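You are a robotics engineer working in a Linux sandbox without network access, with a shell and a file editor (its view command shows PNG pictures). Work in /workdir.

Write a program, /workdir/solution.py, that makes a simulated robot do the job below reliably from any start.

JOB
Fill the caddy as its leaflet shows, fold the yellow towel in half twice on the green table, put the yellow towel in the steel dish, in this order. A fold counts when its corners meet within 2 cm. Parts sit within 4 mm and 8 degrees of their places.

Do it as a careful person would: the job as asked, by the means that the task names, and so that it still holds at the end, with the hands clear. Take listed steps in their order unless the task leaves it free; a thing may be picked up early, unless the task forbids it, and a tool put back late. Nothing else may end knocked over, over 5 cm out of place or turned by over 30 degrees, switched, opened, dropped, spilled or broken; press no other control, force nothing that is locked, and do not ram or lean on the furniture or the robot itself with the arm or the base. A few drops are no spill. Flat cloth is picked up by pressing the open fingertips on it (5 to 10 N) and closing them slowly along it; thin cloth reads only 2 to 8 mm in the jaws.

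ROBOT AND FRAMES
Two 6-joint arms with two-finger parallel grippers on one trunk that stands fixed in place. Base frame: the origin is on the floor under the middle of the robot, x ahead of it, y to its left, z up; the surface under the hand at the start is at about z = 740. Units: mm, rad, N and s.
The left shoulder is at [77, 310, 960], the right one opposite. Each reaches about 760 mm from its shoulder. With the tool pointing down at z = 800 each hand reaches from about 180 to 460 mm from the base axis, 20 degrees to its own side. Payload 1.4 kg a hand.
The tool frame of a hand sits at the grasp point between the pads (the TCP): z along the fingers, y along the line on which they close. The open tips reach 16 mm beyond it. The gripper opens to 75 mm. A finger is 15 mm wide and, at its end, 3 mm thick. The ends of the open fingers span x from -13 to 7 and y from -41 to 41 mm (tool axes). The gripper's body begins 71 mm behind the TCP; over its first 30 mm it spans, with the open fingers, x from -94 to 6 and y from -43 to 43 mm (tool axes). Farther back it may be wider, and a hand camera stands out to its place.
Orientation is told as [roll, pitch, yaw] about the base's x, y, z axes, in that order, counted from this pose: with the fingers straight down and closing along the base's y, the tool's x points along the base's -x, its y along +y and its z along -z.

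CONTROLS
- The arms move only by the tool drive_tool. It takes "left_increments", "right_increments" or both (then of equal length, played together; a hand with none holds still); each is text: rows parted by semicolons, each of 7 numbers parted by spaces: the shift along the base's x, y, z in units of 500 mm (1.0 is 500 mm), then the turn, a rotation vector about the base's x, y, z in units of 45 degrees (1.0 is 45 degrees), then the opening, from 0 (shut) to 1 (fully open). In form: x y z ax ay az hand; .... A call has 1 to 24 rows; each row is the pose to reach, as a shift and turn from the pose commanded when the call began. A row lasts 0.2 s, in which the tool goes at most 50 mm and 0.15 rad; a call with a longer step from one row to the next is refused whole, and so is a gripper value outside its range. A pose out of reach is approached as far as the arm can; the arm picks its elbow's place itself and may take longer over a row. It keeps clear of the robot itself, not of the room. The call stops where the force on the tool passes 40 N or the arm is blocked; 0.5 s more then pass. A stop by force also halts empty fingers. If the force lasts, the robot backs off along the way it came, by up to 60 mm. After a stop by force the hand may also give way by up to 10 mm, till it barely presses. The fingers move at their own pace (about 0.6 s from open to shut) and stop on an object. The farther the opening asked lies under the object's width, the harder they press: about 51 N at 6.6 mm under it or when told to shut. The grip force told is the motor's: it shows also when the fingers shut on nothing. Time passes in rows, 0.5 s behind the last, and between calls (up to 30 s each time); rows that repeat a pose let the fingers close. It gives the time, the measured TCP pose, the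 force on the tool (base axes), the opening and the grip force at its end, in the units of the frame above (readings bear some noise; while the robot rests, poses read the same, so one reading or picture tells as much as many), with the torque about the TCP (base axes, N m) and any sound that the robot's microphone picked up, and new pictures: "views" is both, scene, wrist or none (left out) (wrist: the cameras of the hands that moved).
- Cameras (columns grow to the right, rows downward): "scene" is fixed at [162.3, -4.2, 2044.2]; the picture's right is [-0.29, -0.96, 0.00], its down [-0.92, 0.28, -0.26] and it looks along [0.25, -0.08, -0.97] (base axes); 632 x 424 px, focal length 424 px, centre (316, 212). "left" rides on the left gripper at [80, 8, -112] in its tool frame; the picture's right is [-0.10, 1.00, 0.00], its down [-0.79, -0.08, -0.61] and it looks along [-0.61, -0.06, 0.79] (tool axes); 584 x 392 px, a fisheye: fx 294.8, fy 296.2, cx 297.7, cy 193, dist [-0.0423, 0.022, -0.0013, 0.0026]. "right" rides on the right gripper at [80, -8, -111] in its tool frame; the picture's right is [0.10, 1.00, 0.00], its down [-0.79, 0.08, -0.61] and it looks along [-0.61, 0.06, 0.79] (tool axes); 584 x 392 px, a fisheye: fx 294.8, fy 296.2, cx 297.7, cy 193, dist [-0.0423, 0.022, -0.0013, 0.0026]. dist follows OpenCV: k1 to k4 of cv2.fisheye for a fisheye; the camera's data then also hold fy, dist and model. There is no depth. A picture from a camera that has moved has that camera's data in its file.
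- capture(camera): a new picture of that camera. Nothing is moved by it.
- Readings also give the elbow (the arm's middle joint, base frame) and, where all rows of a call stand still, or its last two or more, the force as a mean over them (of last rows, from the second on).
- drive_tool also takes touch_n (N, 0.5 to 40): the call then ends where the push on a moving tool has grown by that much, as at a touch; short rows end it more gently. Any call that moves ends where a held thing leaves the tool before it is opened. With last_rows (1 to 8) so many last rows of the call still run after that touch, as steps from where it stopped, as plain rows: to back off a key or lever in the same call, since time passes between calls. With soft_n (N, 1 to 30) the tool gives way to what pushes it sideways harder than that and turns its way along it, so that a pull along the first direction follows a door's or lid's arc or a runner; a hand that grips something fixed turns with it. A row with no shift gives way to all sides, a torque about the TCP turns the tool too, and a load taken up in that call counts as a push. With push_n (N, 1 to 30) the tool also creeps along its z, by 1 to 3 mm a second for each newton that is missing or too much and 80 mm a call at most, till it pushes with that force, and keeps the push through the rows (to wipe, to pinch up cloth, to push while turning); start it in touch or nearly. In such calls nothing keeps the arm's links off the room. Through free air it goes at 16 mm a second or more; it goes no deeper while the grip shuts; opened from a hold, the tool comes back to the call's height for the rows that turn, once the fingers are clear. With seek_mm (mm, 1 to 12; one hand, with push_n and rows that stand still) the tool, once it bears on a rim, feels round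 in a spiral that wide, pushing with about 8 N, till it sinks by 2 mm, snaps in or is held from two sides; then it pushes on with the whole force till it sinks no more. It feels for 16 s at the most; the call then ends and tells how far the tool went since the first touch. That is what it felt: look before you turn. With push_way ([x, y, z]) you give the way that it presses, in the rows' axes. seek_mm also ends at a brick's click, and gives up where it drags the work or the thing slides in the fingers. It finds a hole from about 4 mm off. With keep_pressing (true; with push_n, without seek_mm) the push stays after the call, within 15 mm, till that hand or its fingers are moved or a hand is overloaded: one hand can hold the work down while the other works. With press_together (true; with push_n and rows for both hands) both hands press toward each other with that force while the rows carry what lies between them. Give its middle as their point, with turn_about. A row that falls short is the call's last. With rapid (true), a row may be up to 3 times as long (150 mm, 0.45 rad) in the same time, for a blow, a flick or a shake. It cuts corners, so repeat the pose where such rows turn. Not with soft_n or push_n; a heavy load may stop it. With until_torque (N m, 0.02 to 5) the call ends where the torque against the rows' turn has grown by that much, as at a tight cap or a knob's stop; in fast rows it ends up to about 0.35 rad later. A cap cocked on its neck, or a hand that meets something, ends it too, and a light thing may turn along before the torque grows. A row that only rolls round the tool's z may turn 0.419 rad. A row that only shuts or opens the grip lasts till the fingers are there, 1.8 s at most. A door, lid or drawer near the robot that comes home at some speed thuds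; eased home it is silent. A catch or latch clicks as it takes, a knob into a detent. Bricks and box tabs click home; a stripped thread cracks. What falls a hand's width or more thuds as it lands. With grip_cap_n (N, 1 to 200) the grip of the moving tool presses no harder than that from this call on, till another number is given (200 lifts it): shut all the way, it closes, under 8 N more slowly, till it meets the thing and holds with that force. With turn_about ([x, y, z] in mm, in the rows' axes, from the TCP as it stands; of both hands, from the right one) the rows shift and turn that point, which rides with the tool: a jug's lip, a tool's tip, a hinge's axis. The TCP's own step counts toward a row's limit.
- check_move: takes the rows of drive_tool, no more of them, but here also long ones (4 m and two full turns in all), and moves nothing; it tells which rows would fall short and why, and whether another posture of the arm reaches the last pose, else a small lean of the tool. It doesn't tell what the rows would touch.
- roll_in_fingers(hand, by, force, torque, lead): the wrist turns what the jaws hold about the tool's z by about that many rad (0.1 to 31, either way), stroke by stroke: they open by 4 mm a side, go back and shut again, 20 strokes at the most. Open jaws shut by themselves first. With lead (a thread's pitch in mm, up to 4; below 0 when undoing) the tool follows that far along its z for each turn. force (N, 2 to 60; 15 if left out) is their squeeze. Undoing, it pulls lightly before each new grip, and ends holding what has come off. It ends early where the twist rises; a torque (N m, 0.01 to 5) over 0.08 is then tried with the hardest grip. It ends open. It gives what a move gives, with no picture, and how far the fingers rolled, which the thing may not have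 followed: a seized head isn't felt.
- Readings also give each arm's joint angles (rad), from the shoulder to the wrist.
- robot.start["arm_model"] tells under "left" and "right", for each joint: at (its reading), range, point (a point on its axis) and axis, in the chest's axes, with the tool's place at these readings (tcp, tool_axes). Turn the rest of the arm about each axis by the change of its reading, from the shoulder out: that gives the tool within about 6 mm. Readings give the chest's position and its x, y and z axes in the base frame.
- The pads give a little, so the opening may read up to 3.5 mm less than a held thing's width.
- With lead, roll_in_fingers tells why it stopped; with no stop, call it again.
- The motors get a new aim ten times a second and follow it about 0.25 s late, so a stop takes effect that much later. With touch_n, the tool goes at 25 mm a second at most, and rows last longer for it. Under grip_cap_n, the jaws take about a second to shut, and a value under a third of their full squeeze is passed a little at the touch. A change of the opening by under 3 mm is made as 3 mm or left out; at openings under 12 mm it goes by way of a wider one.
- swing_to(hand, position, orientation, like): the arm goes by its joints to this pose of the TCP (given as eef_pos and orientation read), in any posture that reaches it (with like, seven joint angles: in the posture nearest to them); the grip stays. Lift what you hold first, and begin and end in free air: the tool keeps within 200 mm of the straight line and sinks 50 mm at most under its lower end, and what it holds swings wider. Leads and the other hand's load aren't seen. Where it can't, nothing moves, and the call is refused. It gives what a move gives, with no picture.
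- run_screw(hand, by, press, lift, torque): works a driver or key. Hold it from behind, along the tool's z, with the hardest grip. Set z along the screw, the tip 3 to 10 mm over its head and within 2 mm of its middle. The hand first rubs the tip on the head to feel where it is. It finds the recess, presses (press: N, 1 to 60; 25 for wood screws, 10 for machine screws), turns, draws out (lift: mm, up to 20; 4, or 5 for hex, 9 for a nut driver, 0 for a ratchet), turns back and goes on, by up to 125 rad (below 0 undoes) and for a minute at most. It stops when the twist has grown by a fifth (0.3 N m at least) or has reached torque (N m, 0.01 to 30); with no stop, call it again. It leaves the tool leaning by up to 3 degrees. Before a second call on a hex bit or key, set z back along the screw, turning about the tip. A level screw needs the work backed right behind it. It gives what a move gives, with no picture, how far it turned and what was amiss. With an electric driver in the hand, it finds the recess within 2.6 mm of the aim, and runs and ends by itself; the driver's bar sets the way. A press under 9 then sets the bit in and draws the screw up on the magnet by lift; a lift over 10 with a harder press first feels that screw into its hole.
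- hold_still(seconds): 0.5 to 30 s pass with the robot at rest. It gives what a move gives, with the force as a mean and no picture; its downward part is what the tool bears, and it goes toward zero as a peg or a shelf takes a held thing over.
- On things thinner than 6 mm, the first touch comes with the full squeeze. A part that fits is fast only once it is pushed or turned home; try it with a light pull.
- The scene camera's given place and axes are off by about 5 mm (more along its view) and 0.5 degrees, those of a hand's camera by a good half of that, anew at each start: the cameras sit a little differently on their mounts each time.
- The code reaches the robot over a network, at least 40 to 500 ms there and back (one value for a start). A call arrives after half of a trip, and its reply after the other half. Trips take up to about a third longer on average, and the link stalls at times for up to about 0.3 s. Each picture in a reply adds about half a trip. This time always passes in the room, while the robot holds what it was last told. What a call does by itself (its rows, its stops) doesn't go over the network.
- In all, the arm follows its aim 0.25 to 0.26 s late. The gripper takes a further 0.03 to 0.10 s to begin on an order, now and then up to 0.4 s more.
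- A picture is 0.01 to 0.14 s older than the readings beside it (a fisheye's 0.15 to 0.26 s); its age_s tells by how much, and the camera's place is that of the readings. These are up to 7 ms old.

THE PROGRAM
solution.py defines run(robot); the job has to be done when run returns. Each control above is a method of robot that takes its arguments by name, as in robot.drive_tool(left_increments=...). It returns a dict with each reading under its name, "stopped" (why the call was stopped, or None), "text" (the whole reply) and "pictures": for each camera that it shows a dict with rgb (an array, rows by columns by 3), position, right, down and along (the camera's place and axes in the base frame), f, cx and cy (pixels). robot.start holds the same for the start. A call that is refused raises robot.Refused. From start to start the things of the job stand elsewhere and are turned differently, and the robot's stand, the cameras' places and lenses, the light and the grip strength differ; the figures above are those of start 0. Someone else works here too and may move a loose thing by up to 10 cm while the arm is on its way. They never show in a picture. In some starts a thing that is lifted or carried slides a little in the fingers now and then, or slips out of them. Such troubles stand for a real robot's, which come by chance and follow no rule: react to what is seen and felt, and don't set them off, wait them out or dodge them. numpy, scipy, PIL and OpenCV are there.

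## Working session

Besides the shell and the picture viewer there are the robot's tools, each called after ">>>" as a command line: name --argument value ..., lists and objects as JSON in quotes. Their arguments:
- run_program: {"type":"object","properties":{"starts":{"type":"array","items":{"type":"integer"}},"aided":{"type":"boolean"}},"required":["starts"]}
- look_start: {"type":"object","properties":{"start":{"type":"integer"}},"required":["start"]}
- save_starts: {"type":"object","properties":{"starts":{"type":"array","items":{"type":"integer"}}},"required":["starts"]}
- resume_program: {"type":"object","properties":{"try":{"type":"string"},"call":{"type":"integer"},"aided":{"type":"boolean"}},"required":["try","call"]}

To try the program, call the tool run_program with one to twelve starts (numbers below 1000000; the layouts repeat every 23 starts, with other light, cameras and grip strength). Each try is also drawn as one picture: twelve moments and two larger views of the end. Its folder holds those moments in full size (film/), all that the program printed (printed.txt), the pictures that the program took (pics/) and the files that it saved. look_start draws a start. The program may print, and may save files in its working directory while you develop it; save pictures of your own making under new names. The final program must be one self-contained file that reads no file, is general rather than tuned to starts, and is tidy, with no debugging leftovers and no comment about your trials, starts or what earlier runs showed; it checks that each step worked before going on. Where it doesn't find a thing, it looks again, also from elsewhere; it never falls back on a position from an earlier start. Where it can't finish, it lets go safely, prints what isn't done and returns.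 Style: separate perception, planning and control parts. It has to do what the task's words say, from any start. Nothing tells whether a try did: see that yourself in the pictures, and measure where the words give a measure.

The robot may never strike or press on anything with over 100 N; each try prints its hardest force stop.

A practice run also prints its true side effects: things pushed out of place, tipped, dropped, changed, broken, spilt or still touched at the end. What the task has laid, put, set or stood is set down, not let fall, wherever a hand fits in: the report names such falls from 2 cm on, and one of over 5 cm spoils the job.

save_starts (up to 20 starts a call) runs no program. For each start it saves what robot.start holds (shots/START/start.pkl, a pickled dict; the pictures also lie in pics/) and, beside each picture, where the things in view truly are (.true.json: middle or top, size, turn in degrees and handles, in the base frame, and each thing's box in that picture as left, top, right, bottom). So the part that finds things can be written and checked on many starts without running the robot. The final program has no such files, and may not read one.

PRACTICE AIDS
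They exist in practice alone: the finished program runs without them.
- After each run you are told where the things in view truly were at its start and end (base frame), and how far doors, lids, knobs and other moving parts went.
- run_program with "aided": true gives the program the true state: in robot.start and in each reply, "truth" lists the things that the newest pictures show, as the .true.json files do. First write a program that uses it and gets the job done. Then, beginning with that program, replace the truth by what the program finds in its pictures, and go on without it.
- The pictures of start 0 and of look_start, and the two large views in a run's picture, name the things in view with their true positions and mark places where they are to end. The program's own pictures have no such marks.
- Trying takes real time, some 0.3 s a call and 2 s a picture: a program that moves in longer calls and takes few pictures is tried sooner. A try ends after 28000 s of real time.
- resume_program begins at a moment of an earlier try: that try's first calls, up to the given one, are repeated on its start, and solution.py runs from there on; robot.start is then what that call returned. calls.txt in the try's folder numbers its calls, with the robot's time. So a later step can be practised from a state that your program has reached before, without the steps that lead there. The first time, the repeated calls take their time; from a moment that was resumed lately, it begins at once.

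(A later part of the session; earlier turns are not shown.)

```bash
cd /workdir; cat src/d_towel.py; cat src/x2.py src/x1.py; cat w/tops.py
```

```text
from c_things import *  # build: drop

# ======================================================================================
# Perception: the towel
# ======================================================================================
CLOTH_Z = TABLE_Z + 3.0
TOWEL_WIDTH, TOWEL_LENGTH = 278.0, 385.0


def fit_line(points):
    """A point on the best straight line through the points, its direction and their scatter about it."""
    middle = points.mean(axis=0)
    values, vectors = np.linalg.eigh((points - middle).T @ (points - middle) / len(points))
    direction = vectors[:, -1] * (np.sign(vectors[:, -1] @ (points[-1] - points[0])) or 1.0)
    return middle, direction, math.sqrt(max(values[-2], 0.0))


def crossing(first, second):
    """Where two level lines (point, direction) meet."""
    (p, u), (q, v) = first[:2], second[:2]
    return p + u * np.cross(q - p, v)[2] / (np.cross(u, v)[2] + 1e-9)


class Corner:
    """A corner of the outline; `ahead` leaves it anticlockwise along the outline and `behind` clockwise."""

    def __init__(self, point, ahead, behind, flaw, index):
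        self.point, self.ahead, self.behind, self.flaw, self.index = point, ahead, behind, flaw, index
        self.inward = unit(ahead + behind)

    def placed(self, pose):
        return Corner(pose.to_world(self.point), pose.R @ self.ahead, pose.R @ self.behind, self.flaw, self.index)


class Hem:
    """A short side of the towel that lies free between two corners, named as seen from outside the cloth.

    `flat` names the ends that lie flat; at the other one, if there is one, the cloth is bunched.
    """

    def __init__(self, left, right):
        self.left, self.right, self.flat = left, right, []
        self.span, self.along = np.linalg.norm(right.point - left.point), unit(right.point - left.point)
        self.flaw = left.flaw + right.flaw + max(TOWEL_WIDTH - 10.0 - self.span, 0.0) / 25.0


class TowelMap:
    """The towel's outline on the table, put together from views."""

    STEP = 2.0

    def __init__(self, middle, half=450.0, cell=2.0, z=CLOTH_Z):
        self.grid, self.z = Grid(np.asarray(middle)[:2] - half, np.asarray(middle)[:2] + half, cell), z
        self.points = self.grid.points(z)
        self.rgb = np.full(self.points.shape, np.nan, np.float32)
        self.quality = np.zeros(self.grid.shape)
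        self.bare = np.zeros(self.grid.shape, bool)
        self.mask = self.bare.copy()
        self.outline = np.zeros((0, 3))
        self.eyes = []

    def add(self, view, hidden=None):
        rgb = view.colours(self.points)
        sight = view.camera.pose.p - self.points
        length = np.linalg.norm(sight, axis=-1)
        quality = np.where(np.isfinite(rgb[..., 0]), (sight[..., 2] / length) ** 3 * 300.0 / (length + 300.0), 0.0)
        if hidden is not None:
            quality[hidden(view.camera.pose.p, self.points)] = 0.0
        better = quality > self.quality
        self.rgb[better], self.quality[better] = rgb[better], quality[better]
        self.bare |= ndimage.binary_erosion(is_table(rgb) & (quality > 0.1))
        self.eyes.append(view.camera.pose.p)
        self._trace()

    def _trace(self):
        mask = ndimage.binary_closing(is_towel(self.rgb) & ~self.bare, iterations=2)
        labels, count = ndimage.label(ndimage.binary_opening(mask))
        sizes = np.bincount(labels.ravel())[1:] * self.grid.cell ** 2
        if count == 0 or sizes.max() < 1500.0:
            self.mask, self.outline = np.zeros_like(mask), np.zeros((0, 3))
            return
        self.mask = ndimage.binary_fill_holes(ndimage.binary_dilation(labels == sizes.argmax() + 1) & mask)
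        fine = cv2.resize(cv2.GaussianBlur(self.mask.astype(np.float32), (0, 0), 0.7), None, fx=2, fy=2)
        contours = cv2.findContours((fine > 0.42).astype(np.uint8), cv2.RETR_EXTERNAL, cv2.CHAIN_APPROX_NONE)[0]
        points = self.grid.place(max(contours, key=len)[:, 0, ::-1] / 2.0 - 0.25, self.z)
        points = ndimage.gaussian_filter1d(points, 1.0, axis=0, mode="wrap")
        points = points[::-1] if np.cross(points, np.roll(points, -1, axis=0))[:, 2].sum() < 0 else points
        run = np.concatenate([[0.0], np.cumsum(np.linalg.norm(np.diff(points, axis=0), axis=1))])
        self.outline = np.stack([np.interp(np.arange(0.0, run[-1], self.STEP), run, axis) for axis in points.T], 1)

    @property
    def area(self):
        return self.mask.sum() * self.grid.cell ** 2

    @property
    def middle(self):
        return self.points[self.mask].mean(axis=0)

    def doubtful(self, least=0.2):
        """Points of the outline next to which the table has not been seen well."""
        near = ndimage.minimum_filter(self.quality, 7)
        return self.outline[self.grid.lookup(near, self.outline) < least]

    def stretch(self, index, first, last):
        """The outline from `first` to `last` mm onward from the point with this index."""
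        steps = np.arange(round(first / self.STEP), round(last / self.STEP), 1 if last > first else -1)
        return self.outline[(index + steps) % len(self.outline)]

    def corners(self):
        """The outline's convex corners, those most like a flat, free corner of the cloth first."""
        if len(self.outline) < 60:
            return []
        ahead, behind = (np.roll(self.outline, k, axis=0) - self.outline for k in (-10, 10))
        angles = np.arctan2(np.cross(ahead, behind)[:, 2], np.sum(ahead * behind, axis=1)) % (2 * math.pi)
        peaks = (angles == ndimage.minimum_filter1d(angles, 17, mode="wrap")) & (angles < 2.5)
        shade = np.nan_to_num(self.rgb[..., 0])
        seen = ndimage.minimum_filter(self.quality, 5) > 0.05
        corners = []
        for index in np.flatnonzero(peaks):
            lines = [fit_line(self.stretch(index, sign * 6.0, sign * 46.0)) for sign in (1.0, -1.0)]
            point, angle = crossing(*lines), math.acos(np.clip(lines[0][1] @ lines[1][1], -1.0, 1.0))
            blunt = np.linalg.norm(self.stretch(index, -10.0, 10.0) - point, axis=1).min()
            point = point if blunt < 8.0 else self.outline[index]
            patch = point + np.array([a * lines[0][1] + b * lines[1][1]
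                                      for a in range(7, 46, 4) for b in range(7, 46, 4) if a + b < 62])
            tones = self.grid.lookup(shade, patch)
            flaw = ((angle - math.pi / 2) / 0.3) ** 2 + (max(blunt - 2.0, 0.0) / 3.0) ** 2
            flaw += (lines[0][2] ** 2 + lines[1][2] ** 2) / 1.2 ** 2 + (tones.std() / (tones.mean() + 1) / 0.1) ** 2
            if self.grid.lookup(seen, self.stretch(index, -20.0, 20.0)).min() > 0.5:
                corners.append(Corner(point, lines[0][1], lines[1][1], math.sqrt(flaw), index))
        return sorted(corners, key=lambda corner: corner.flaw)

    def tips(self):
        """The corners by how likely they are the cloth's own: in a heap, those stand out farthest."""
        return sorted(self.corners(), key=lambda corner: corner.flaw - min(np.linalg.norm(corner.point - self.middle), 165.0) / 10.0)

    def corner_near(self, point, reach=30.0):
        near = [corner for corner in self.corners() if np.linalg.norm((corner.point - point)[:2]) < reach]
        return near[0] if near else None

    def straight_run(self, corner, sign):
        """How far the outline runs on from the corner, ahead (1) or behind (-1), without a bend."""
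        points = self.stretch(corner.index, 0.0, sign * 420.0)
        chords = line_of_sight(points[0], points[10:])[0]
        turned = np.sum(chords[:-12] * line_of_sight(points[10:-12], points[22:])[0], axis=1) < 0.87
        return self.STEP * (14 + np.argmax([*turned, True]))

    def hems(self):
        """The stretches of the outline that are short sides of the towel, the flattest first."""
        hems, shade = [], np.nan_to_num(self.rgb[..., 0])
        for left, right in itertools.permutations([corner for corner in self.corners() if corner.flaw < 5.0], 2):
            hem, run = Hem(left, right), self.STEP * ((right.index - left.index) % len(self.outline))
            if not -55.0 < hem.span - TOWEL_WIDTH < 12.0 or run > 1.1 * hem.span:
                continue
            edge, inward = self.stretch(left.index, 16.0, run - 16.0), np.cross(UP, hem.along)
            border = self.grid.lookup(shade, edge[:, None] + np.outer((8.0, 14.0, 20.0, 26.0), inward))
            for end, strip, along in (("left", border[:-35], left.ahead), ("right", border[35:], -right.behind)):
                if getattr(hem, end).flaw < 2.0 and along @ hem.along > 0.92 and strip.std() < 0.08 * strip.mean():
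                    hem.flat.append(end)
            if hem.flat and np.abs((edge - left.point) @ inward).max() < 20.0:
                hems.append(hem)
        return sorted(hems, key=lambda hem: (-len(hem.flat), hem.flaw))

    def rectangle(self, yaw=0.0):
        """The rectangle that fits the outline's sides, with its x axis near this yaw."""
        turn = math.radians(cv2.minAreaRect(self.outline[:, :2].astype(np.float32))[2])
        frame = Pose(self.middle, rot_z(yaw + wrap(4 * (turn - yaw)) / 4))
        for _ in range(2):
            local = frame.to_local(self.outline)[:, :2]
            scaled = (local - (local.max(axis=0) + local.min(axis=0)) / 2) / np.ptp(local, axis=0)
            sides = [(sign * scaled[:, axis] > 0.25) & (np.abs(scaled[:, 1 - axis]) < 0.4)
                     for axis in (0, 1) for sign in (-1, 1)]
            slopes = [np.polyfit(local[side, 1 - k // 2], local[side, k // 2], 1)[0] for k, side in enumerate(sides)]
            low, high = np.reshape([np.median(local[side, k // 2]) for k, side in enumerate(sides)], (2, 2)).T
            frame = frame @ Pose((*(low + high) / 2, 0.0), rot_z(np.mean(slopes * np.array([-1, -1, 1, 1]))))
        return Rectangle(frame, high - low, np.abs(np.max(np.abs(frame.to_local(self.outline)[:, :2]) - (high - low) / 2, axis=1)))


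class Rectangle:
    """The folded towel's frame and size, and how far its outline strays from that."""

    def __init__(self, frame, size, strays):
        self.frame, self.size, self.stray = frame, size, float(np.quantile(strays, 0.95))

    def corner(self, x, y):
        """The frame at a corner (x and y are 1 or -1) whose axes run inward along the sides."""
        return self.frame @ Pose((x * self.size[0] / 2, y * self.size[1] / 2, 0.0), np.diag([-x, -y, 1.0]))

    def fits(self, length, width):
        return self.stray < 14.0 and all(-12.0 < excess < 24.0 for excess in self.size - (length, width))


def layer_ends(view, corner, z, uppermost):
    """Where the uppermost layer, or else the cloth as a whole, ends at this corner frame; None if that is not seen.

    Lines are followed outward from within the cloth: a layer's edge shows as a sudden fall in brightness.
    """
    run, depths = np.arange(65.0, -30.0, -0.5), np.array([15.0, 15.0, 0.0])
    for axis, spread in ((0, 30.0), (1, 30.0), (0, 14.0), (1, 14.0)):
        lines = depths[1 - axis] + np.linspace(4.0, 4.0 + spread, 12)
        rgb = view.colours(at_height(corner.p, z) + lines[:, None, None] * corner.R[:, 1 - axis]
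                           + run[:, None] * corner.R[:, axis])
        shade = ndimage.gaussian_filter(np.log(rgb[..., 0] + rgb[..., 1] + 10.0), 0.7)
        ends = (rgb[..., 0] < 1.35 * rgb[..., 2])[:, 3:-2] | uppermost & (shade[:, :-5] - shade[:, 5:] > 0.13)
        if ends.any(axis=1).mean() < 0.7:
            return None
        depths[axis] = np.median(run[ends.argmax(axis=1)][ends.any(axis=1)]) - (2.0 if uppermost else 1.0)
    return depths


class Heap(Thing):
    """The towel as something to keep clear of: a mound over its outline."""

    def __init__(self, towel):
        self.grid, self.middle = towel.grid, towel.middle
        self.gaps = towel.grid.cell * (ndimage.distance_transform_edt(~towel.mask)
                                       - ndimage.distance_transform_edt(towel.mask))

    def distance(self, points):
        gaps, heights = self.grid.lookup(self.gaps, points, 200.0), np.asarray(points)[..., 2] - TABLE_Z
        return np.maximum(np.maximum(gaps + 8.0, heights - 55.0), 0.7 * (gaps + heights))

    def hides(self, eye, points):
        rays = line_of_sight(eye, points)[0]
        return np.any([self.distance(points - back * rays) < -3.0 for back in (10.0, 25.0, 40.0)], axis=0)
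"""dev-only: towel experiments"""
from i_towel import *
from x1 import ticket,save,resume,tow
import dev,pickle,os,traceback
def top(op,M,tag):
    c=np.array(op.rig.robot.truth['yellow towel']['own_corners']); n=op.rig.robot.n
    im=np.nan_to_num(M.rgb).clip(0,255).astype(np.uint8)[::-1,::-1,::-1].copy(); px=lambda q:(int(M.grid.shape[1]-1-M.grid.cells(q)[1]),int(M.grid.shape[0]-1-M.grid.cells(q)[0]))
    for i,q in enumerate(c): cv2.circle(im,px(q),1,(0,0,255),-1); cv2.putText(im,str(i),(px(q)[0]+(-12,4,4,-12)[i],px(q)[1]+(12,-3,12,-3)[i]),0,.35,(0,0,255),1)
    for q in M.corners()[:5] if tag=='hems' else (): cv2.putText(im,'%.1f'%q.flaw,(px(q.point-30*q.inward)[0]-10,px(q.point-30*q.inward)[1]+4),0,.4,(255,255,255),1)
    o=px(M.middle); o=np.clip(o,130,M.grid.shape[0]-130); cv2.imwrite(f'top_{n:03d}_{tag}.png',im[o[1]-130:o[1]+130,o[0]-130:o[0]+130]); pickle.dump((M.grid,M.rgb,M.quality,M.bare,c),open(f'map_{n:03d}.pkl','wb'))
def stack(c):
    """corner offsets, lowest first"""
    c=np.array(c); i=lambda v:str(np.round(v).astype(int).tolist()).replace(' ','')
    if distance.pdist(c[:,:2]).max()<120:
        c=c[np.argsort(c[:,2])]; return 'four '+i(c[0])+' '+' '.join(i(q-c[0]) for q in c[1:])+' max %.0f'%distance.pdist(c[:,:2]).max()
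    out=[]
    for pair in sorted(((0,1),(2,3)),key=lambda p:-c[p[0],1]):
        a,b=sorted(c[list(pair)],key=lambda q:q[2]); out.append(i(a)+i(b-a))
    return 'pairs '+' '.join(out)
class Dev(TowelWork):
    ROUNDS=2; SLIDE=2.5
    def corners(s): return s.rig.robot.truth['yellow towel']['own_corners']
    def log(s,tag,shoot=True):
        if shoot:
            for k in SIDES: s.rig.picture(k)
        t=s.rig.robot.truth['yellow towel']
        note(tag,stack(s.corners()),'' if t['call']==s.rig.robot.n else 'OLD','tips',*[s.rig.hand(k).to_world(19*UP).round() for k in s.holds])
    def log_map(s,M,tag,*more):
        top(s.operator,M,tag); note(tag,stack(s.corners()) if tag!='hems' else np.array(s.corners()).astype(int)[:,:2].tolist(),*more)
    def watch(s,p):
        P=s.planner.hand_at('left',at_height(p,900),-math.pi/2+.3,lean=True)
        try: s.operator.go('left',Pose(P.p,hand_axes(-math.pi/2+.3,.75)),75.)
        except Exception as e: note('nowatch',e)
def main(robot,opening,slide):
    robot=dev.Recorder(robot); op=Operator(robot); op.survey(); work=CaddyWork(op); note('lost',op.scene.lost,'V',opening,slide)
    ok=work.fill(); print('filled',ok,robot.n,'V',opening,slide)
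    if not ok: return
    T=Dev(op); T.SLIDE=slide; site,y=T.planner.site(); home=op.calibration.caddy.p[1]
    if y>home: print('slid',work.slide_to(y))
    save(op,'caddy'); lower=None
    for k in range(9):
        try:
            hem=T.spread(); lower=hem and T.first_fold(hem)
            if lower: break
        except Trouble as e: print('TROUBLE',e,robot.n); note('TROUBLE',e); T.let_go()
    else: return print('no fold')
    try:
        mid=lambda F:F.to_world((96,0,0))
        F=T.measure(mid(line_between(lower)),195,280); save(op,'f1',F,lower); print('f1',stack(T.corners()))
        for side in SIDES: T.true_up(side,F.corner(-1,OUTWARD[side]),2,lower[side],np.array([-5.,0,0]) if side=='left' else np.array([6.,0,0]))
        F=T.measure(F.frame.p,195,280); print('f1b',stack(T.corners())); save(op,'f1b',F,lower)
        low=F.corner(-1,-1).p; T.second_fold(F); F=T.measure(F.frame.to_world((0,-70,0)),195,143); print('f2',stack(T.corners())); save(op,'f2',F,lower)
        T.true_up('right',F.corner(-1,-1),4,low,np.array([3.,6,0])); F=T.measure(F.frame.p,195,143); print('f2b',stack(T.corners())); save(op,'f2b',F,lower)
        T.stow(F,opening); F=T.measure(op.scene.things['dish'].pose.p,195,143,750.); print('dish',stack(T.corners()))
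    except Trouble as e: print('TROUBLE',e,robot.n,stack(T.corners())); note('TROUBLE',e)
"""dev-only: aided experiment helpers (2)"""
from h_caddy import *
import dev, pickle, time, os, types
np.set_printoptions(precision=1,suppress=True,linewidth=170)
def ticket(path='/workdir/w/ticket'):
    k=0
    while True:
        try: os.close(os.open(f'{path}_{k}',os.O_CREAT|os.O_EXCL)); return k
        except FileExistsError: k+=1
def fresh(robot,run,call):
    """an Operator for a resumed try without a pickled state"""
    L=dev.load(f'/workdir/runs/{run}/log.pkl'); robot=dev.Recorder(robot); robot.n=call
    op=Operator(types.SimpleNamespace(start=L[0][3])); rig=op.rig; rig.robot=robot
    for n,name,kw,r in L[1:call+1]:
        if name!='drive_tool': continue
        rig.take(r)
        for s in SIDES:
            if f'{s}_increments' in kw:
                row=np.array(kw[f'{s}_increments'].split(';')[-1].split(),float); a=rig.arms[s]
                a.aim=a.read if (r['stopped'] or 'out of reach' in r['text']) else a.aim.nudged(np.r_[row[:3]*500,row[3:6]*math.pi/4]); a.opening=row[6]*75
    for l in L[:call+1]:
        for t in l[3].get('truth',[]) or []: robot.truth[t['name']]=dict(t,call=l[0])
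    return op
def save(op,tag,*more):
    r=op.rig.robot; op.rig.robot=None; pickle.dump((op,r.n,r.truth,*more),open(f'state_{tag}.pkl','wb')); op.rig.robot=r; note('saved',tag)
def resume(robot,path):
    op,n,truth,*more=pickle.load(open(path,'rb')); r=op.rig.robot=dev.Recorder(robot); r.truth.update({**truth,**r.truth}); r.n=n; return (op,*more)
def tow(op,tag=''):
    r=op.rig.robot; t=r.truth['yellow towel']; c=np.array(t['own_corners'])
    note(tag,'corners',c.astype(int).tolist(),'open',t['lies_open'],'top',t['top_z'],'' if t['call']==r.n else 'OLD',{k:v for k,v in t.items() if k not in('name','centre','corners','top_z','own_corners','lies_open','box','call')} or ''); return c
def reach(op,side,p,yaw=None,tilt=0.0,rise=0,lean=False):
    az=op.space.kinematics[side].azimuth(p); yaw=az if yaw is None else yaw
    for t in np.arange(tilt,1.3,0.05):
        R=rot(-t*heading(az+math.pi/2))@hand_axes(yaw) if lean else hand_axes(yaw,t*np.sign(math.cos(yaw-az)))
        P=tip_pose(p,R)
        if op.space.reaches(side,P) and op.space.reaches(side,P.shifted((0,0,rise))): return P
def pinch(op,poses,opening=40,force=6,rows=6,lift=25,shot=()):
    rig=op.rig
    for k,P in poses.items(): op.go(k,P.shifted((0,0,45)),opening,ignore=('towel',))
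    rig.follow({k:[P.shifted((0,0,8))] for k,P in poses.items()},step=25); rig.settle({k:P.shifted((0,0,8)) for k,P in poses.items()},1.0,2)
    up={k:rig.arms[k].aim for k in poses}; f0={k:rig.arms[k].force for k in poses}
    rig.nudge({k:np.array([0,0,-8,0,0,0])+rig.arms[k].give(P,-force*UP,P.to_world((0,0,16))) for k,P in poses.items()},step=10,rest=2)
    for k,P in poses.items(): note(k,'press dev',P.twist_to(rig.hand(k))[:3],'f',rig.arms[k].force-f0[k],'tilt',round(math.degrees(math.acos(min(1,-P.R[2,2])))))
    for k in shot: rig.picture(k)
    if not rig.grip({k:0 for k in poses},rows): note('cut',rig.reply['stopped'][:70]); rig.grip({k:0 for k in poses},2)
    rig.drive({k:straight(rig.arms[k].aim,up[k].shifted((0,0,lift-8)),12,.1)+[up[k].shifted((0,0,lift-8))] for k in poses})
    for k in poses: note(k,'width',rig.arms[k].width)
    for k in shot: rig.picture(k)
    return {k:rig.arms[k].width>1.0 for k in poses}
def release(op,sides,opening=40,lift=60):
    op.rig.grip({k:opening for k in sides},3); op.rig.follow({k:[op.space.lifted(k,op.rig.hand(k),op.rig.hand(k).p[2]+lift)] for k in sides},step=25)
import sys,glob; sys.path.insert(0,'/workdir/w'); from mont import mont
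import numpy as np
runs=sorted(glob.glob(f'/workdir/runs/{sys.argv[1]}*')); sc=float(sys.argv[2]) if len(sys.argv)>2 else .75
F=[sorted(glob.glob(r+'/top_*.png')) for r in runs]; n=max(map(len,F)); ims=[];lab=[]
for r,f in zip(runs,F):
    ims+=f+[np.zeros((9,9,3),np.uint8)]*(n-len(f)); lab+=[r.split('start')[-1]+' '+x.split('top_')[-1][:-4] for x in f]+['']*(n-len(f))
cols=n*max(1,int(1900/(300*sc*n)))
mont(ims,cols,'/workdir/w/a.png',scale=sc,labels=lab)
```

```bash
cd /workdir; cat src/f_rig.py src/g_moves.py; cat solution.py
```

```text
from e_cloth import *  # build: drop

# ======================================================================================
# Control: the arms, moved in true poses
# ======================================================================================
MOST_ROWS = 24
JOINT_STIFFNESS = 1000.0 * np.array([80.0, 80.0, 80.0, 10.0, 10.0, 10.0])


class Arm:
    """One arm's latest readings and the pose that it was last told to take."""

    def __init__(self, side, start):
        self.side = side
        self.kinematics = Kinematics(start["arm_model"][side], np.array(start["chest position"], float))
        self.take(start)
        self.aim, self.opening = self.read, FULL_OPENING
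        self.aim_is_exact = True
        self.nominal_mount = self.read.inverse() @ Camera(start["pictures"][side]).pose

    def take(self, reply):
        def reading(name):
            return np.array(reply[f"{self.side}_{name}"], float)

        turn = Rotation.from_euler("xyz", reading("orientation")).as_matrix()
        self.read = Pose(reading("eef_pos"), turn @ FINGERS_DOWN)
        self.q = reading("joint angles")[list(Kinematics.MOVING)]
        self.force = reading("mean force" if f"{self.side}_mean force" in reply else "wrist_force")
        self.width = float(reading("grip_width"))

    def give(self, pose, force, point):
        """How far the command must lie beyond `pose` for the hand to exert `force` at `point`."""
        q = self.kinematics.inverse(pose)[0]
        tool, points, axes = self.kinematics.chain(q)
        torques = np.cross(axes, point - points) @ force
        return tool.twist_to(self.kinematics.forward(q + torques / JOINT_STIFFNESS))


class Rig:
    """Drives the robot: turns true poses into rows, follows the commands and takes pictures."""

    def __init__(self, robot):
        self.robot = robot
        self.arms = {side: Arm(side, robot.start) for side in SIDES}
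        self.kinematics = {side: arm.kinematics for side, arm in self.arms.items()}
        self.calibration = Calibration(self.kinematics)
        self.reply, self.at_rest = robot.start, True
        for side, arm in self.arms.items():
            view = View(side, robot.start["pictures"][side], arm.read, arm.q, arm.width)
            self.calibration.mounts[side] = measure_mount([view], arm.nominal_mount)

    def hand(self, side):
        """Where the hand truly is."""
        return self.calibration.true_tool(side, self.arms[side].read, self.arms[side].q)

    def drive(self, paths, openings=None, **options):
        """Play commanded poses (and openings in mm) row by row; tells whether all rows ran."""
        openings = openings or {}
        count = max(len(rows) for rows in (*paths.values(), *openings.values()))
        for first in range(0, count, MOST_ROWS):
            arguments = {}
            for side in {*paths, *openings}:
                arm = self.arms[side]
                path, widths = paths.get(side, [arm.aim]), openings.get(side, [arm.opening])
                rows = []
                for k in range(first, min(count, first + MOST_ROWS)):
                    pose, width = path[min(k, len(path) - 1)], widths[min(k, len(widths) - 1)]
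                    twist = arm.aim.twist_to(pose)
                    numbers = [*twist[:3] / 500, *twist[3:] / (math.pi / 4), np.clip(width / FULL_OPENING, 0, 1)]
                    rows.append(" ".join(f"{number:.5f}" for number in numbers))
                arguments[f"{side}_increments"] = "; ".join(rows)
                arm.aim, arm.opening = pose, width
            self.take(self.robot.drive_tool(views="none", **arguments, **options))
            if self.reply["stopped"] is not None or "out of reach" in self.reply["text"]:
                for side in {*paths, *openings}:
                    self.arms[side].aim, self.arms[side].aim_is_exact = self.arms[side].read, False
                return False
        return True

    def renew_aim(self, side):
        """In free air, give the arm its aim anew if a call that ended early has left that in doubt."""
        arm = self.arms[side]
        if arm.aim_is_exact:
            return
        angles = Rotation.from_matrix(arm.aim.R @ FINGERS_DOWN.T).as_euler("xyz")
        note('renew', side, arm.aim.twist_to(arm.read) * [1, 1, 1, 57, 57, 57])
        try:
            self.take(self.robot.swing_to(hand=side, position=arm.aim.p.tolist(), orientation=angles.tolist(),
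                                          like=[float(angle) for angle in self.reply[f"{side}_joint angles"]]))
        except self.robot.Refused as refusal:
            note('refused', refusal)
            return
        note('renewed', side, arm.aim.twist_to(arm.read) * [1, 1, 1, 57, 57, 57], self.reply['stopped'])
        arm.aim_is_exact = self.reply["stopped"] is None

    def take(self, reply):
        self.reply, self.at_rest = reply, False
        for arm in self.arms.values():
            arm.take(reply)

    def follow(self, ways, step=45.0, turn=0.13, rest=1, openings=None, **options):
        """Move the hands through true poses on straight lines; all hands pass their n-th pose together."""
        paths = {side: [] for side in ways}
        for k in range(max(len(way) for way in ways.values())):
            legs = {}
            for side, way in ways.items():
                start = paths[side][-1] if paths[side] else self.arms[side].aim
                legs[side] = (start, self.calibration.reading_for(side, way[min(k, len(way) - 1)]))
            count = max(len(straight(start, end, step, turn)) for start, end in legs.values())
            for side, (start, end) in legs.items():
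                paths[side] += [start.toward(end, (n + 1) / count) for n in range(count)]
        return self.drive({side: path + path[-1:] * rest for side, path in paths.items()}, openings, **options)

    def move(self, side, *way, opening=None, **options):
        return self.follow({side: way}, openings=None if opening is None else {side: [opening]}, **options)

    def play(self, side, poses, openings=None):
        """Move the hand through true poses, one a row."""
        path = [self.calibration.reading_for(side, pose) for pose in poses]
        return self.drive({side: straight(self.arms[side].aim, path[0]) + path[1:]}, openings and {side: openings})

    def nudge(self, twists, step=20.0, rest=1, **options):
        """Shift the commands by these twists, whatever they were."""
        paths = {side: straight(self.arms[side].aim, self.arms[side].aim.nudged(twist), step, 0.1)
                 for side, twist in twists.items()}
        return self.drive({side: path + path[-1:] * rest for side, path in paths.items()}, **options)

    def settle(self, goals, tolerance=0.6, rounds=3):
        """Correct the commands until the hands rest at these true poses."""
        for _ in range(rounds):
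            misses = {side: self.hand(side).twist_to(goal) for side, goal in goals.items()}
            misses = {side: miss for side, miss in misses.items()
                      if max(np.linalg.norm(miss[:3]), 60 * np.linalg.norm(miss[3:])) > tolerance}
            if not misses or not self.nudge(misses):
                break

    def grip(self, openings, rows=4, **options):
        """Bring the fingers to these openings (mm) evenly over so many rows."""
        ramps = {side: list(np.linspace(self.arms[side].opening, width, rows + 1)[1:])
                 for side, width in openings.items()}
        return self.drive({}, ramps, **options)

    def picture(self, side):
        """A new view from the resting hand, placed by the arm's model."""
        if not self.at_rest:
            self.take(self.robot.hold_still(seconds=0.5))
            self.at_rest = True
        arm = self.arms[side]
        picture = self.robot.capture(camera=side)["pictures"][side]
        read = Camera(picture).pose @ arm.nominal_mount.inverse()
        view = View(side, picture, read, arm.kinematics.inverse(read)[0], arm.width)
        view.mask_hand(self.calibration.mounts[side])
        self.calibration.place(view)
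        return view
from f_rig import *  # build: drop

# Hand poses (x, y, z, yaw, tilt) from which the cameras together see all of the table that the arms reach.
STATIONS = {"left": [(280, 230, 960, -0.15, -0.05), (400, 130, 1000, -0.35, 0.15), (450, 170, 1010, -0.15, 0.45),
                     (460, 400, 1010, 0.1, 0.35), (330, 450, 970, 0.3, 0.05)],
            "right": [(280, -570, 970, -0.6, 0.05), (400, -520, 1010, -0.3, 0.3), (460, -300, 1010, 0.0, 0.45),
                      (410, -130, 1000, 0.2, 0.2), (260, -110, 960, 0.6, 0.0)]}
STATION_SHIFTS = ((0.0, 0.0, 0.0), (-25.0, 45.0, 25.0), (-10.0, -45.0, -15.0))


class Trouble(Exception):
    """A step did not go as planned; whoever asked for it may look again and retry."""


class Load:
    """A part in a hand, at `grip` in the tool frame."""

    def __init__(self, name, grip):
        self.name, self.shape, self.grip = name, SHAPES[name], grip

    def balls(self):
        balls = self.shape.balls()
        return np.column_stack([self.grip.to_world(balls[:, :3]), balls[:, 3]])

    def solid(self, hand):
        return Solid(self.shape, hand @ self.grip)


class Operator:
    """Planned moves and looks, shared by the steps of the job."""

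    def __init__(self, robot):
        self.rig = Rig(robot)
        self.calibration = self.rig.calibration
        self.scene = Scene(self.calibration)
        self.space = Space(self.scene)
        self.loads = {side: None for side in SIDES}
        self.surveys = 0

    def note_arms(self):
        for side in SIDES:
            self.space.note_arm(side, self.rig.hand(side), self.rig.arms[side].opening)

    def go(self, side, goal, opening=None, ignore=(), lift=0.0, again=True):
        """Take the hand to a true pose through free air, after lifting it straight up by `lift`."""
        self.note_arms()
        width, load = max(self.rig.arms[side].width, opening or 0.0), self.loads[side]
        start = self.rig.hand(side).shifted(lift * UP)
        way = self.space.route(side, start, goal, width, load and load.balls(), ignore)
        if way is None:
            raise Trouble(f"the {side} hand has no free way")
        first = straight(self.rig.hand(side), start, 20.0) + [start] if lift else []
        if not self.rig.move(side, *first, *way, opening=opening, step=49.5, turn=0.148):
            note('cut', self.rig.reply['text'][:260])
            if again and self.rig.reply["stopped"] is None:
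                return self.go(side, goal, opening, ignore, again=False)
            raise Trouble(f"the {side} hand was stopped on its way")
        if goal.p[2] > TABLE_Z + 150.0:
            self.rig.renew_aim(side)
        self.rig.settle({side: goal}, 9.0, 1)
        if np.linalg.norm(self.rig.hand(side).p - goal.p) > 15.0:
            raise Trouble(f"the {side} hand has not arrived")

    def rise(self, side, height):
        """Lift the hand by up to this much, as straight as its reach allows."""
        hand = self.rig.hand(side)
        for rise in np.arange(height, 0.0, -10.0):
            goal = self.space.lifted(side, hand, hand.p[2] + rise)
            if goal is not None and np.linalg.norm((goal.p - hand.p)[:2]) < 0.4 * rise:
                self.rig.move(side, goal, step=20.0)
                return

    def rest_pose(self, side):
        sign = 1.0 if side == "left" else -1.0
        return Pose((260.0, sign * 520.0, 960.0), hand_axes(sign * 0.8, 0.1))

    def park(self, side):
        if np.linalg.norm(self.rig.hand(side).p - self.rest_pose(side).p) > 30.0:
            self.go(side, self.rest_pose(side))

    def look(self, side, expect_caddy=False):
        """A view from the hand, placed exactly; the scene learns from it."""
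        view = self.rig.picture(side)
        held = [load.solid(self.rig.hand(hand)) for hand, load in self.loads.items() if load]
        view.shows_caddy = self.scene.align(view, held)
        if view.shows_caddy is False and expect_caddy:
            view.shows_caddy = self.scene.find_caddy([view], held)
        self.scene.check_parts(view, held)
        return view

    def view(self, side, points, heights, avoid=(), expect_caddy=False):
        """Move the open hand to where its camera shows the points, and look."""
        self.note_arms()
        pose = self.space.viewpoint(side, np.atleast_2d(points), heights, self.rig.hand(side), avoid)
        if pose is None:
            raise Trouble(f"the {side} hand has no place to look from")
        self.go(side, pose, None if self.loads[side] else FULL_OPENING)
        return self.look(side, expect_caddy)

    def survey(self):
        """Look over the whole table with both hands, from other places each time, and find everything anew."""
        views, shift = [], STATION_SHIFTS[self.surveys % len(STATION_SHIFTS)]
        self.surveys += 1
        for side in SIDES if self.scene.things else ():
            self.park(side)
        for stations in zip(*STATIONS.values()):
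            goals = {side: Pose(np.add(station[:3], shift), hand_axes(*station[3:]))
                     for side, station in zip(STATIONS, stations)}
            ways = {side: self.space.sweep(side, self.rig.hand(side), goal) for side, goal in goals.items()}
            self.rig.follow(ways, 49.5, 0.148, rest=2, openings={side: [FULL_OPENING] for side in SIDES})
            views += [self.rig.picture(side) for side in SIDES]
        self.scene.take_in(views, [load.name for load in self.loads.values() if load])
import sys; sys.path.insert(0,'/workdir/src')
from x2 import *
def run(robot):
    k=ticket(); main(robot,(64.,48.,36.)[k%3],(2.,4.)[k//3%2])
```

```bash
cd /workdir; python w/tops.py 022 0.68; python -c "
import cv2; print(cv2.imread('w/a.png').shape)"; for r in 46 47 51 52; do echo == $r; grep -n -A200 'saved caddy' runs/022_start$r/dbg.txt | cut -c1-220 | head -60; done
```

```text
(2122, 2122, 3)
== 46
117:179 saved caddy
118-186 hems [[446, -113], [368, -255], [489, -355], [538, -161]] []
119-186 drag right behind -1.0 [ 492.8 -355.2  743. ] 0.89 [ 685.9 -344.6  761.7] 1.0
120-189 sight right (array([ 2. , -1.9, -0.4]), 0.8347178201720599)
121-195 pinch right 40.0 6.0 tilt 0.0 width 3.9
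122-210 hems [[465, -123], [445, -396], [712, -385], [564, -166]] [(array([ 448.4, -394.8]), array([ 721. , -379.9]), 1.7, ['left', 'right'])]
123-210 drag right behind 1.0 [ 448.4 -394.8  743. ] 0.75 [347.2   6.5 762. ] 58.11
124-213 sight right (array([-0.2,  0.3,  0.1]), 0.405958263848164)
125-218 pinch right 40.0 6.0 tilt 0.0 width 5.1
126-231 hems [[514, -62], [352, 38], [299, -223], [537, -171]] []
127-231 drag right behind -1.0 [ 302.  -219.6  743. ] 0.78 [ 538.5 -312.1  762. ] 0.0
128-235 sight right (array([ 0.5, -3.5,  0. ]), 0.621272367308865)
129-240 pinch right 40.0 6.0 tilt 0.0 width 5.9
130-252 hems [[513, -60], [300, -226], [523, -357], [542, -177]] []
131-252 drag right behind 1.0 [412.  -23.1 743. ] 1.75 [ 353.4 -280.1  762. ] 0.0
132-255 sight right (array([ 0.9, -0.7, -0.2]), 1.8430259557869646)
133-260 pinch right 40.0 6.0 tilt 0.0 width 8.2
134-273 hems [[379, -199], [286, -307], [547, -354], [509, -142]] []
135-273 drag right behind 1.0 [ 535.4 -144.4  743. ] 1.84 [394.9  16.8 762. ] 0.0
136-277 sight right None
137-277 TROUBLE the towel's corner is not where it was
138-283 hems [[379, -199], [286, -307], [547, -354], [509, -142]] []
139-283 haul right [ 437.9 -257.   766. ] [388.6 -80.  766. ]
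140-291 pinch right 60.0 8.0 tilt 0.0 width 10.9
141-295 renew right [ 1.7  1.7 -3.2  0.2 -0.7  0. ]
142-296 renewed right [ 0.2  0.  -0.6  0.1 -0.  -0. ] None
143-301 hems [[340, -43], [308, -260], [507, -182], [479, 13]] []
144-301 drag right behind -1.0 [ 309.3 -259.3  743. ] 1.77 [ 554.3 -316.5  762.6] 0.1
145-304 sight right (array([ 0.7, -2.9, -0.1]), 1.1371699135347868)
146-308 pinch right 40.0 6.0 tilt 0.0 width 5.5
147-321 hems [[297, -102], [524, -363], [570, -104], [456, 24]] []
148-321 drag right ahead 1.0 [ 529.1 -362.3  743. ] 1.12 [ 303.  -331.5  762. ] 0.0
149-324 sight right (array([-2.8, -3.4, -0. ]), 1.9511403615511207)
150-329 pinch right 40.0 6.0 tilt 0.0 width 5.9
151-341 hems [[305, -84], [284, -380], [533, -342], [454, 21]] [(array([ 288.6, -381.7]), array([ 541.9, -341.2]), np.float64(2.6), ['left', 'right']), (array([ 541.9, -341.2]), array([503.3, -63. ]), 5.2, ['left'])]
152-341 drag right behind 1.0 [ 288.6 -381.7  743. ] 0.97 [335.3   4.4 762. ] 171.64
153-344 sight right (array([-0.8,  3.2,  0. ]), 0.5041568058022045)
154-349 pinch right 40.0 6.0 tilt 0.0 width 3.5
== 47
112:169 saved caddy
113-176 hems [[513, -151], [453, -301], [591, -372], [607, -180]] []
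114-176 drag right behind -1.0 [ 586.7 -380.8  743. ] 1.31 [ 669.1 -494.3  761.7] 1.5
115-179 sight right (array([-0.1, -3.2,  0.4]), 1.156283505066926)
116-185 pinch right 40.0 6.0 tilt 14.25 width 3.6
117-201 hems [[501, -160], [475, -370], [693, -526], [655, -141]] []
118-201 haul right [ 582.8 -323.6  767. ] [360.3 -82.1 767. ]
119-207 pinch right 60.0 8.0 tilt 14.25 width 4.5
120-216 hems [[353, 14], [354, -290], [534, -218], [498, 24]] []
121-216 drag right ahead -1.0 [498.9  24.5 743. ] 0.66 [428.9 178.  762.4] 1.9
122-219 sight right (array([-1.9, -1.2,  0.3]), 0.598585640322866)
123-224 pinch right 40.0 6.0 tilt 8.55 width 3.9
124-243 hems [[326, 116], [369, -248], [610, -116], [425, 230]] [(array([ 361.9, -251. ]), array([ 611.1, -116.8]), 1.8, ['left', 'right'])]
125-243 drag right behind -1.0 [ 611.1 -116.8  743. ] 1.21 [ 364.8 -199.9  762. ] 50.58
126-246 sight right (array([ 1.4, -0.3,  0.2]), 1.0245568306646393)
127-251 pinch right 40.0 6.0 tilt 19.95 width 3.6
128-265 hems [[334, 128], [254, -241], [354, -252], [553, 75]] [(array([552.2,  77. ]), array([330. , 130.6]), np.float64(4.7), ['left'])]
129-265 drag left ahead -1.0 [552.2  77.  743. ] 0.73 [366.3  39.4 763. ] 240.44
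130-269 sight left (array([ 1.8, -3.9,  0. ]), 0.5496650369379803)
131-275 pinch left 40.0 6.0 tilt 17.1 width 5.3
132-295 hems [[294, 137], [258, -241], [471, -255], [361, 35]] []
133-295 drag right behind -1.0 [ 468.7 -256.6  743. ] 0.72 [ 631.4 -185.   762.9] 0.45
134-298 sight right (array([-3.6, -2.5, -0.2]), 0.4955395584251911)
135-304 pinch right 40.0 6.0 tilt 0.0 width 5.5
136-318 hems [[262, 51], [424, -310], [669, -214], [440, -73]] [(array([ 417.6, -316. ]), array([ 665.5, -220.9]), np.float64(1.2), ['left', 'right']), (array([ 665.5, -220.9]), array([569.3,   0.2]), np.float64(4.8), ['
137-318 drag right behind 1.0 [ 417.6 -316.   743. ] 0.5 [320.6   4.  762. ] 88.74
138-321 sight right (array([-1.7,  3.2,  0. ]), 0.5289610155111133)
139-327 pinch right 40.0 6.0 tilt 0.0 width 3.6
140-344 hems [[271, 83], [318, -5], [364, -204], [406, -61]] []
141-344 drag left ahead 1.0 [269.9  83.9 743. ] 0.63 [ 270.1 -134.9  762.6] 0.8
142-348 sight left (array([-1.9, -1. , -0. ]), 0.33668775836261233)
143-353 pinch left 40.0 6.0 tilt 0.0 width 5.9
144-368 hems [[249, -171], [309, -159], [458, -255], [389, -124]] []
145-368 drag right behind 1.0 [ 239.5 -171.3  743. ] 2.23 [ 311.2 -377.7  762. ] 0.0
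146-371 sight right (array([0.5, 3.7, 0.1]), 2.63062942086801)
147-377 pinch right 40.0 6.0 tilt 0.0 width 9.0
== 51
162:231 saved caddy
163-235 hems [[462, -148], [347, -257], [440, -371], [538, -183]] []
164-235 drag right behind -1.0 [ 429.7 -369.7  743. ] 3.63 [ 626.1 -436.9  762.1] 0.65
165-238 sight right None
166-238 TROUBLE the towel's corner is not where it was
167-242 hems [[462, -148], [347, -257], [440, -371], [538, -183]] []
168-242 drag right behind -1.0 [ 508.2 -336.9  743. ] 2.2 [ 555.4 -101.4  763.1] 0.3
169-245 sight right None
170-245 TROUBLE the towel's corner is not where it was
171-248 hems [[462, -148], [347, -257], [440, -371], [538, -183]] []
172-248 drag right behind -1.0 [ 577.1 -194.5  743. ] 3.57 [519.5  36.2 762.9] 0.45
173-251 sight right None
174-251 TROUBLE the towel's corner is not where it was
175-257 hems [[462, -148], [347, -257], [440, -371], [538, -183]] []
176-257 drag right behind 1.0 [ 540.7 -196.8  743. ] 1.77 [471.6  -1.8 762.3] 0.05
177-260 sight right (array([-14.4,  10.3,   0.3]), 3.575949983389609)
178-266 pinch right 40.0 6.0 tilt 0.0 width 4.0
179-279 hems [[460, -132], [344, -266], [599, -272], [455, 61]] []
180-279 drag right behind -1.0 [ 595.1 -274.9  743. ] 1.0 [552.3 -21.3 762.9] 0.85
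181-282 sight right (array([-0.3, -1.1,  0.4]), 0.7646029351222675)
182-288 pinch right 40.0 6.0 tilt 11.4 width 0.0
183-297 sight right (array([  8.3, -21.8,   0.5]), 0.5048473754818794)
184-303 pinch right 50.0 6.0 tilt 11.4 width 5.1
185-311 renew right [ 2.5  0.9  0.7  0.1 -0.2  0.3]
186-312 renewed right [-0.3  0.7 -1.2  0.   0.2  0.1] None
187-317 hems [[464, -123], [527, -270], [624, -28], [436, 70]] []
188-317 drag right behind -1.0 [ 518.6 -274.9  743. ] 0.55 [ 636.5 -417.6  762.6] 0.55
189-320 sight right (array([-0.8,  0.6,  0.2]), 0.40341094752833795)
190-326 pinch right 40.0 6.0 tilt 0.0 width 3.7
191-341 hems [[521, -211], [642, -459], [793, -234], [459, -25]] [(array([ 629. , -465.9]), array([ 786.8, -238.1]), 1.4, ['left', 'right']), (array([ 429.4, -274.4]), array([ 629. , -465.9]), 3.9, ['right'])]
192-341 drag right ahead 1.0 [ 629.  -465.9  743. ] 0.8 [370.3  60.7 762. ] 112.49
193-344 sight right (array([-0.1, -2. ,  0. ]), 0.933281124806923)
194-344 TROUBLE the right hand cannot reach the towel's corner
195-353 hems [[521, -211], [642, -459], [793, -234], [459, -25]] [(array([ 630.3, -468.1]), array([ 786.4, -239. ]), 1.3, ['left', 'right'])]
196-353 haul right [ 579. -247.  767.] [360.3 -82.2 767. ]
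197-360 pinch right 60.0 8.0 tilt 14.25 width 4.2
198-372 hems [[348, -114], [456, -266], [587, -70], [409, 82]] [(array([ 227.3, -143.7]), array([ 445.5, -272.5]), np.float64(2.2), ['left', 'right']), (array([ 445.5, -272.5]), array([590. , -72.5]), np.float64(5.8), ['
199-372 drag right behind -1.0 [ 445.5 -272.5  743. ] 0.61 [ 369.8 -213.8  762. ] 177.64
200-375 sight right (array([-0.1,  1.5,  0.2]), 0.3897162556724437)
201-380 pinch right 40.0 6.0 tilt 0.0 width 3.6
== 52
116:180 saved caddy
117-184 hems [[425, -13], [318, -128], [430, -234], [502, -33]] []
118-184 drag right behind -1.0 [ 432.8 -239.6  743. ] 0.88 [ 640.8 -261.2  762.6] 0.55
119-187 sight right (array([-1.6, -0.6, -0. ]), 0.6359991616415493)
120-192 pinch right 40.0 6.0 tilt 0.0 width 5.1
121-208 hems [[424, -8], [403, -290], [671, -283], [548, 33]] [(array([ 400.9, -291.6]), array([ 673.7, -289.1]), 1.6, ['left', 'right'])]
122-208 drag right ahead 1.0 [ 400.9 -291.6  743. ] 0.76 [370.1  64.  762. ] 30.16
123-211 sight right (array([ 1.9, -1. , -0. ]), 0.5070430943499399)
124-217 pinch right 40.0 6.0 tilt 0.0 width 5.5
125-230 hems [[494, 48], [313, 58], [337, -171], [615, 21]] []
126-230 drag right behind -1.0 [618.9  20.8 743. ] 0.53 [515.3 180.5 758.3] 4.5
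127-233 sight right (array([ 0.8, -0.8,  0.2]), 0.5836056402953557)
128-239 pinch right 40.0 6.0 tilt 37.05 width 4.3
129-252 hems [[457, 139], [291, 38], [474, -162], [578, 204]] [(array([290.9,  37.9]), array([ 485.4, -168.4]), 2.5, ['left', 'right'])]
130-252 drag right behind -1.0 [ 485.4 -168.4  743. ] 1.15 [ 363.6 -195.4  762. ] 14.73
131-255 sight right (array([-7.8,  0.2, -0.1]), 0.8585248730343887)
132-261 pinch right 40.0 6.0 tilt 0.0 width 5.5
133-274 hems [[459, 138], [275, -1], [329, -219], [621, 31]] []
134-274 drag right behind 1.0 [274.3   1.2 743. ] 1.05 [ 268.6 -223.7  762. ] 0.0
135-277 sight right (array([ 1.1, -1.2,  0. ]), 0.4364486103878085)
136-283 pinch right 40.0 6.0 tilt 0.0 width 5.1
137-299 hems [[384, 129], [225, -226], [402, -292], [602, 43]] [(array([609.2,  44.9]), array([387.9, 125. ]), np.float64(5.5), ['left'])]
138-299 drag left ahead -1.0 [609.2  44.9 743. ] 1.08 [364.3  33.2 762.3] 155.48
139-303 sight left (array([ 3.9, -6.9, -0.2]), 0.8251636258621496)
140-309 pinch left 40.0 6.0 tilt 28.5 width 4.3
141-329 hems [[281, 131], [230, -251], [504, -229], [312, 51]] [(array([ 231.8, -253.5]), array([ 509.6, -232. ]), 1.9, ['left', 'right'])]
142-329 drag right behind -1.0 [ 509.6 -232.   743. ] 1.04 [ 362.1 -192.9  762. ] 166.01
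143-332 sight right (array([-1.5, -1.9, -0. ]), 0.4973230281745892)
144-338 pinch right 40.0 6.0 tilt 0.0 width 5.5
145-354 hems [[281, 131], [225, -252], [337, -233], [321, -18]] []
146-354 drag right behind 1.0 [ 226.5 -254.9  743. ] 0.79 [240.5  -4.9 762. ] 1.3
147-357 sight right (array([-1.8,  1.5, -0. ]), 0.8018713759370252)
148-363 pinch right 40.0 6.0 tilt 0.0 width 5.5
149-383 hems [[276, 141], [222, -13], [293, -205], [323, -5]] []
150-383 drag right behind -1.0 [ 295.  -206.2  743. ] 0.59 [ 532.  -278.2  762. ] 0.0
151-387 sight right (array([-0.3, -2.9, -0.1]), 0.24407163026560857)
152-392 pinch right 40.0 6.0 tilt 0.0 width 2.7
```

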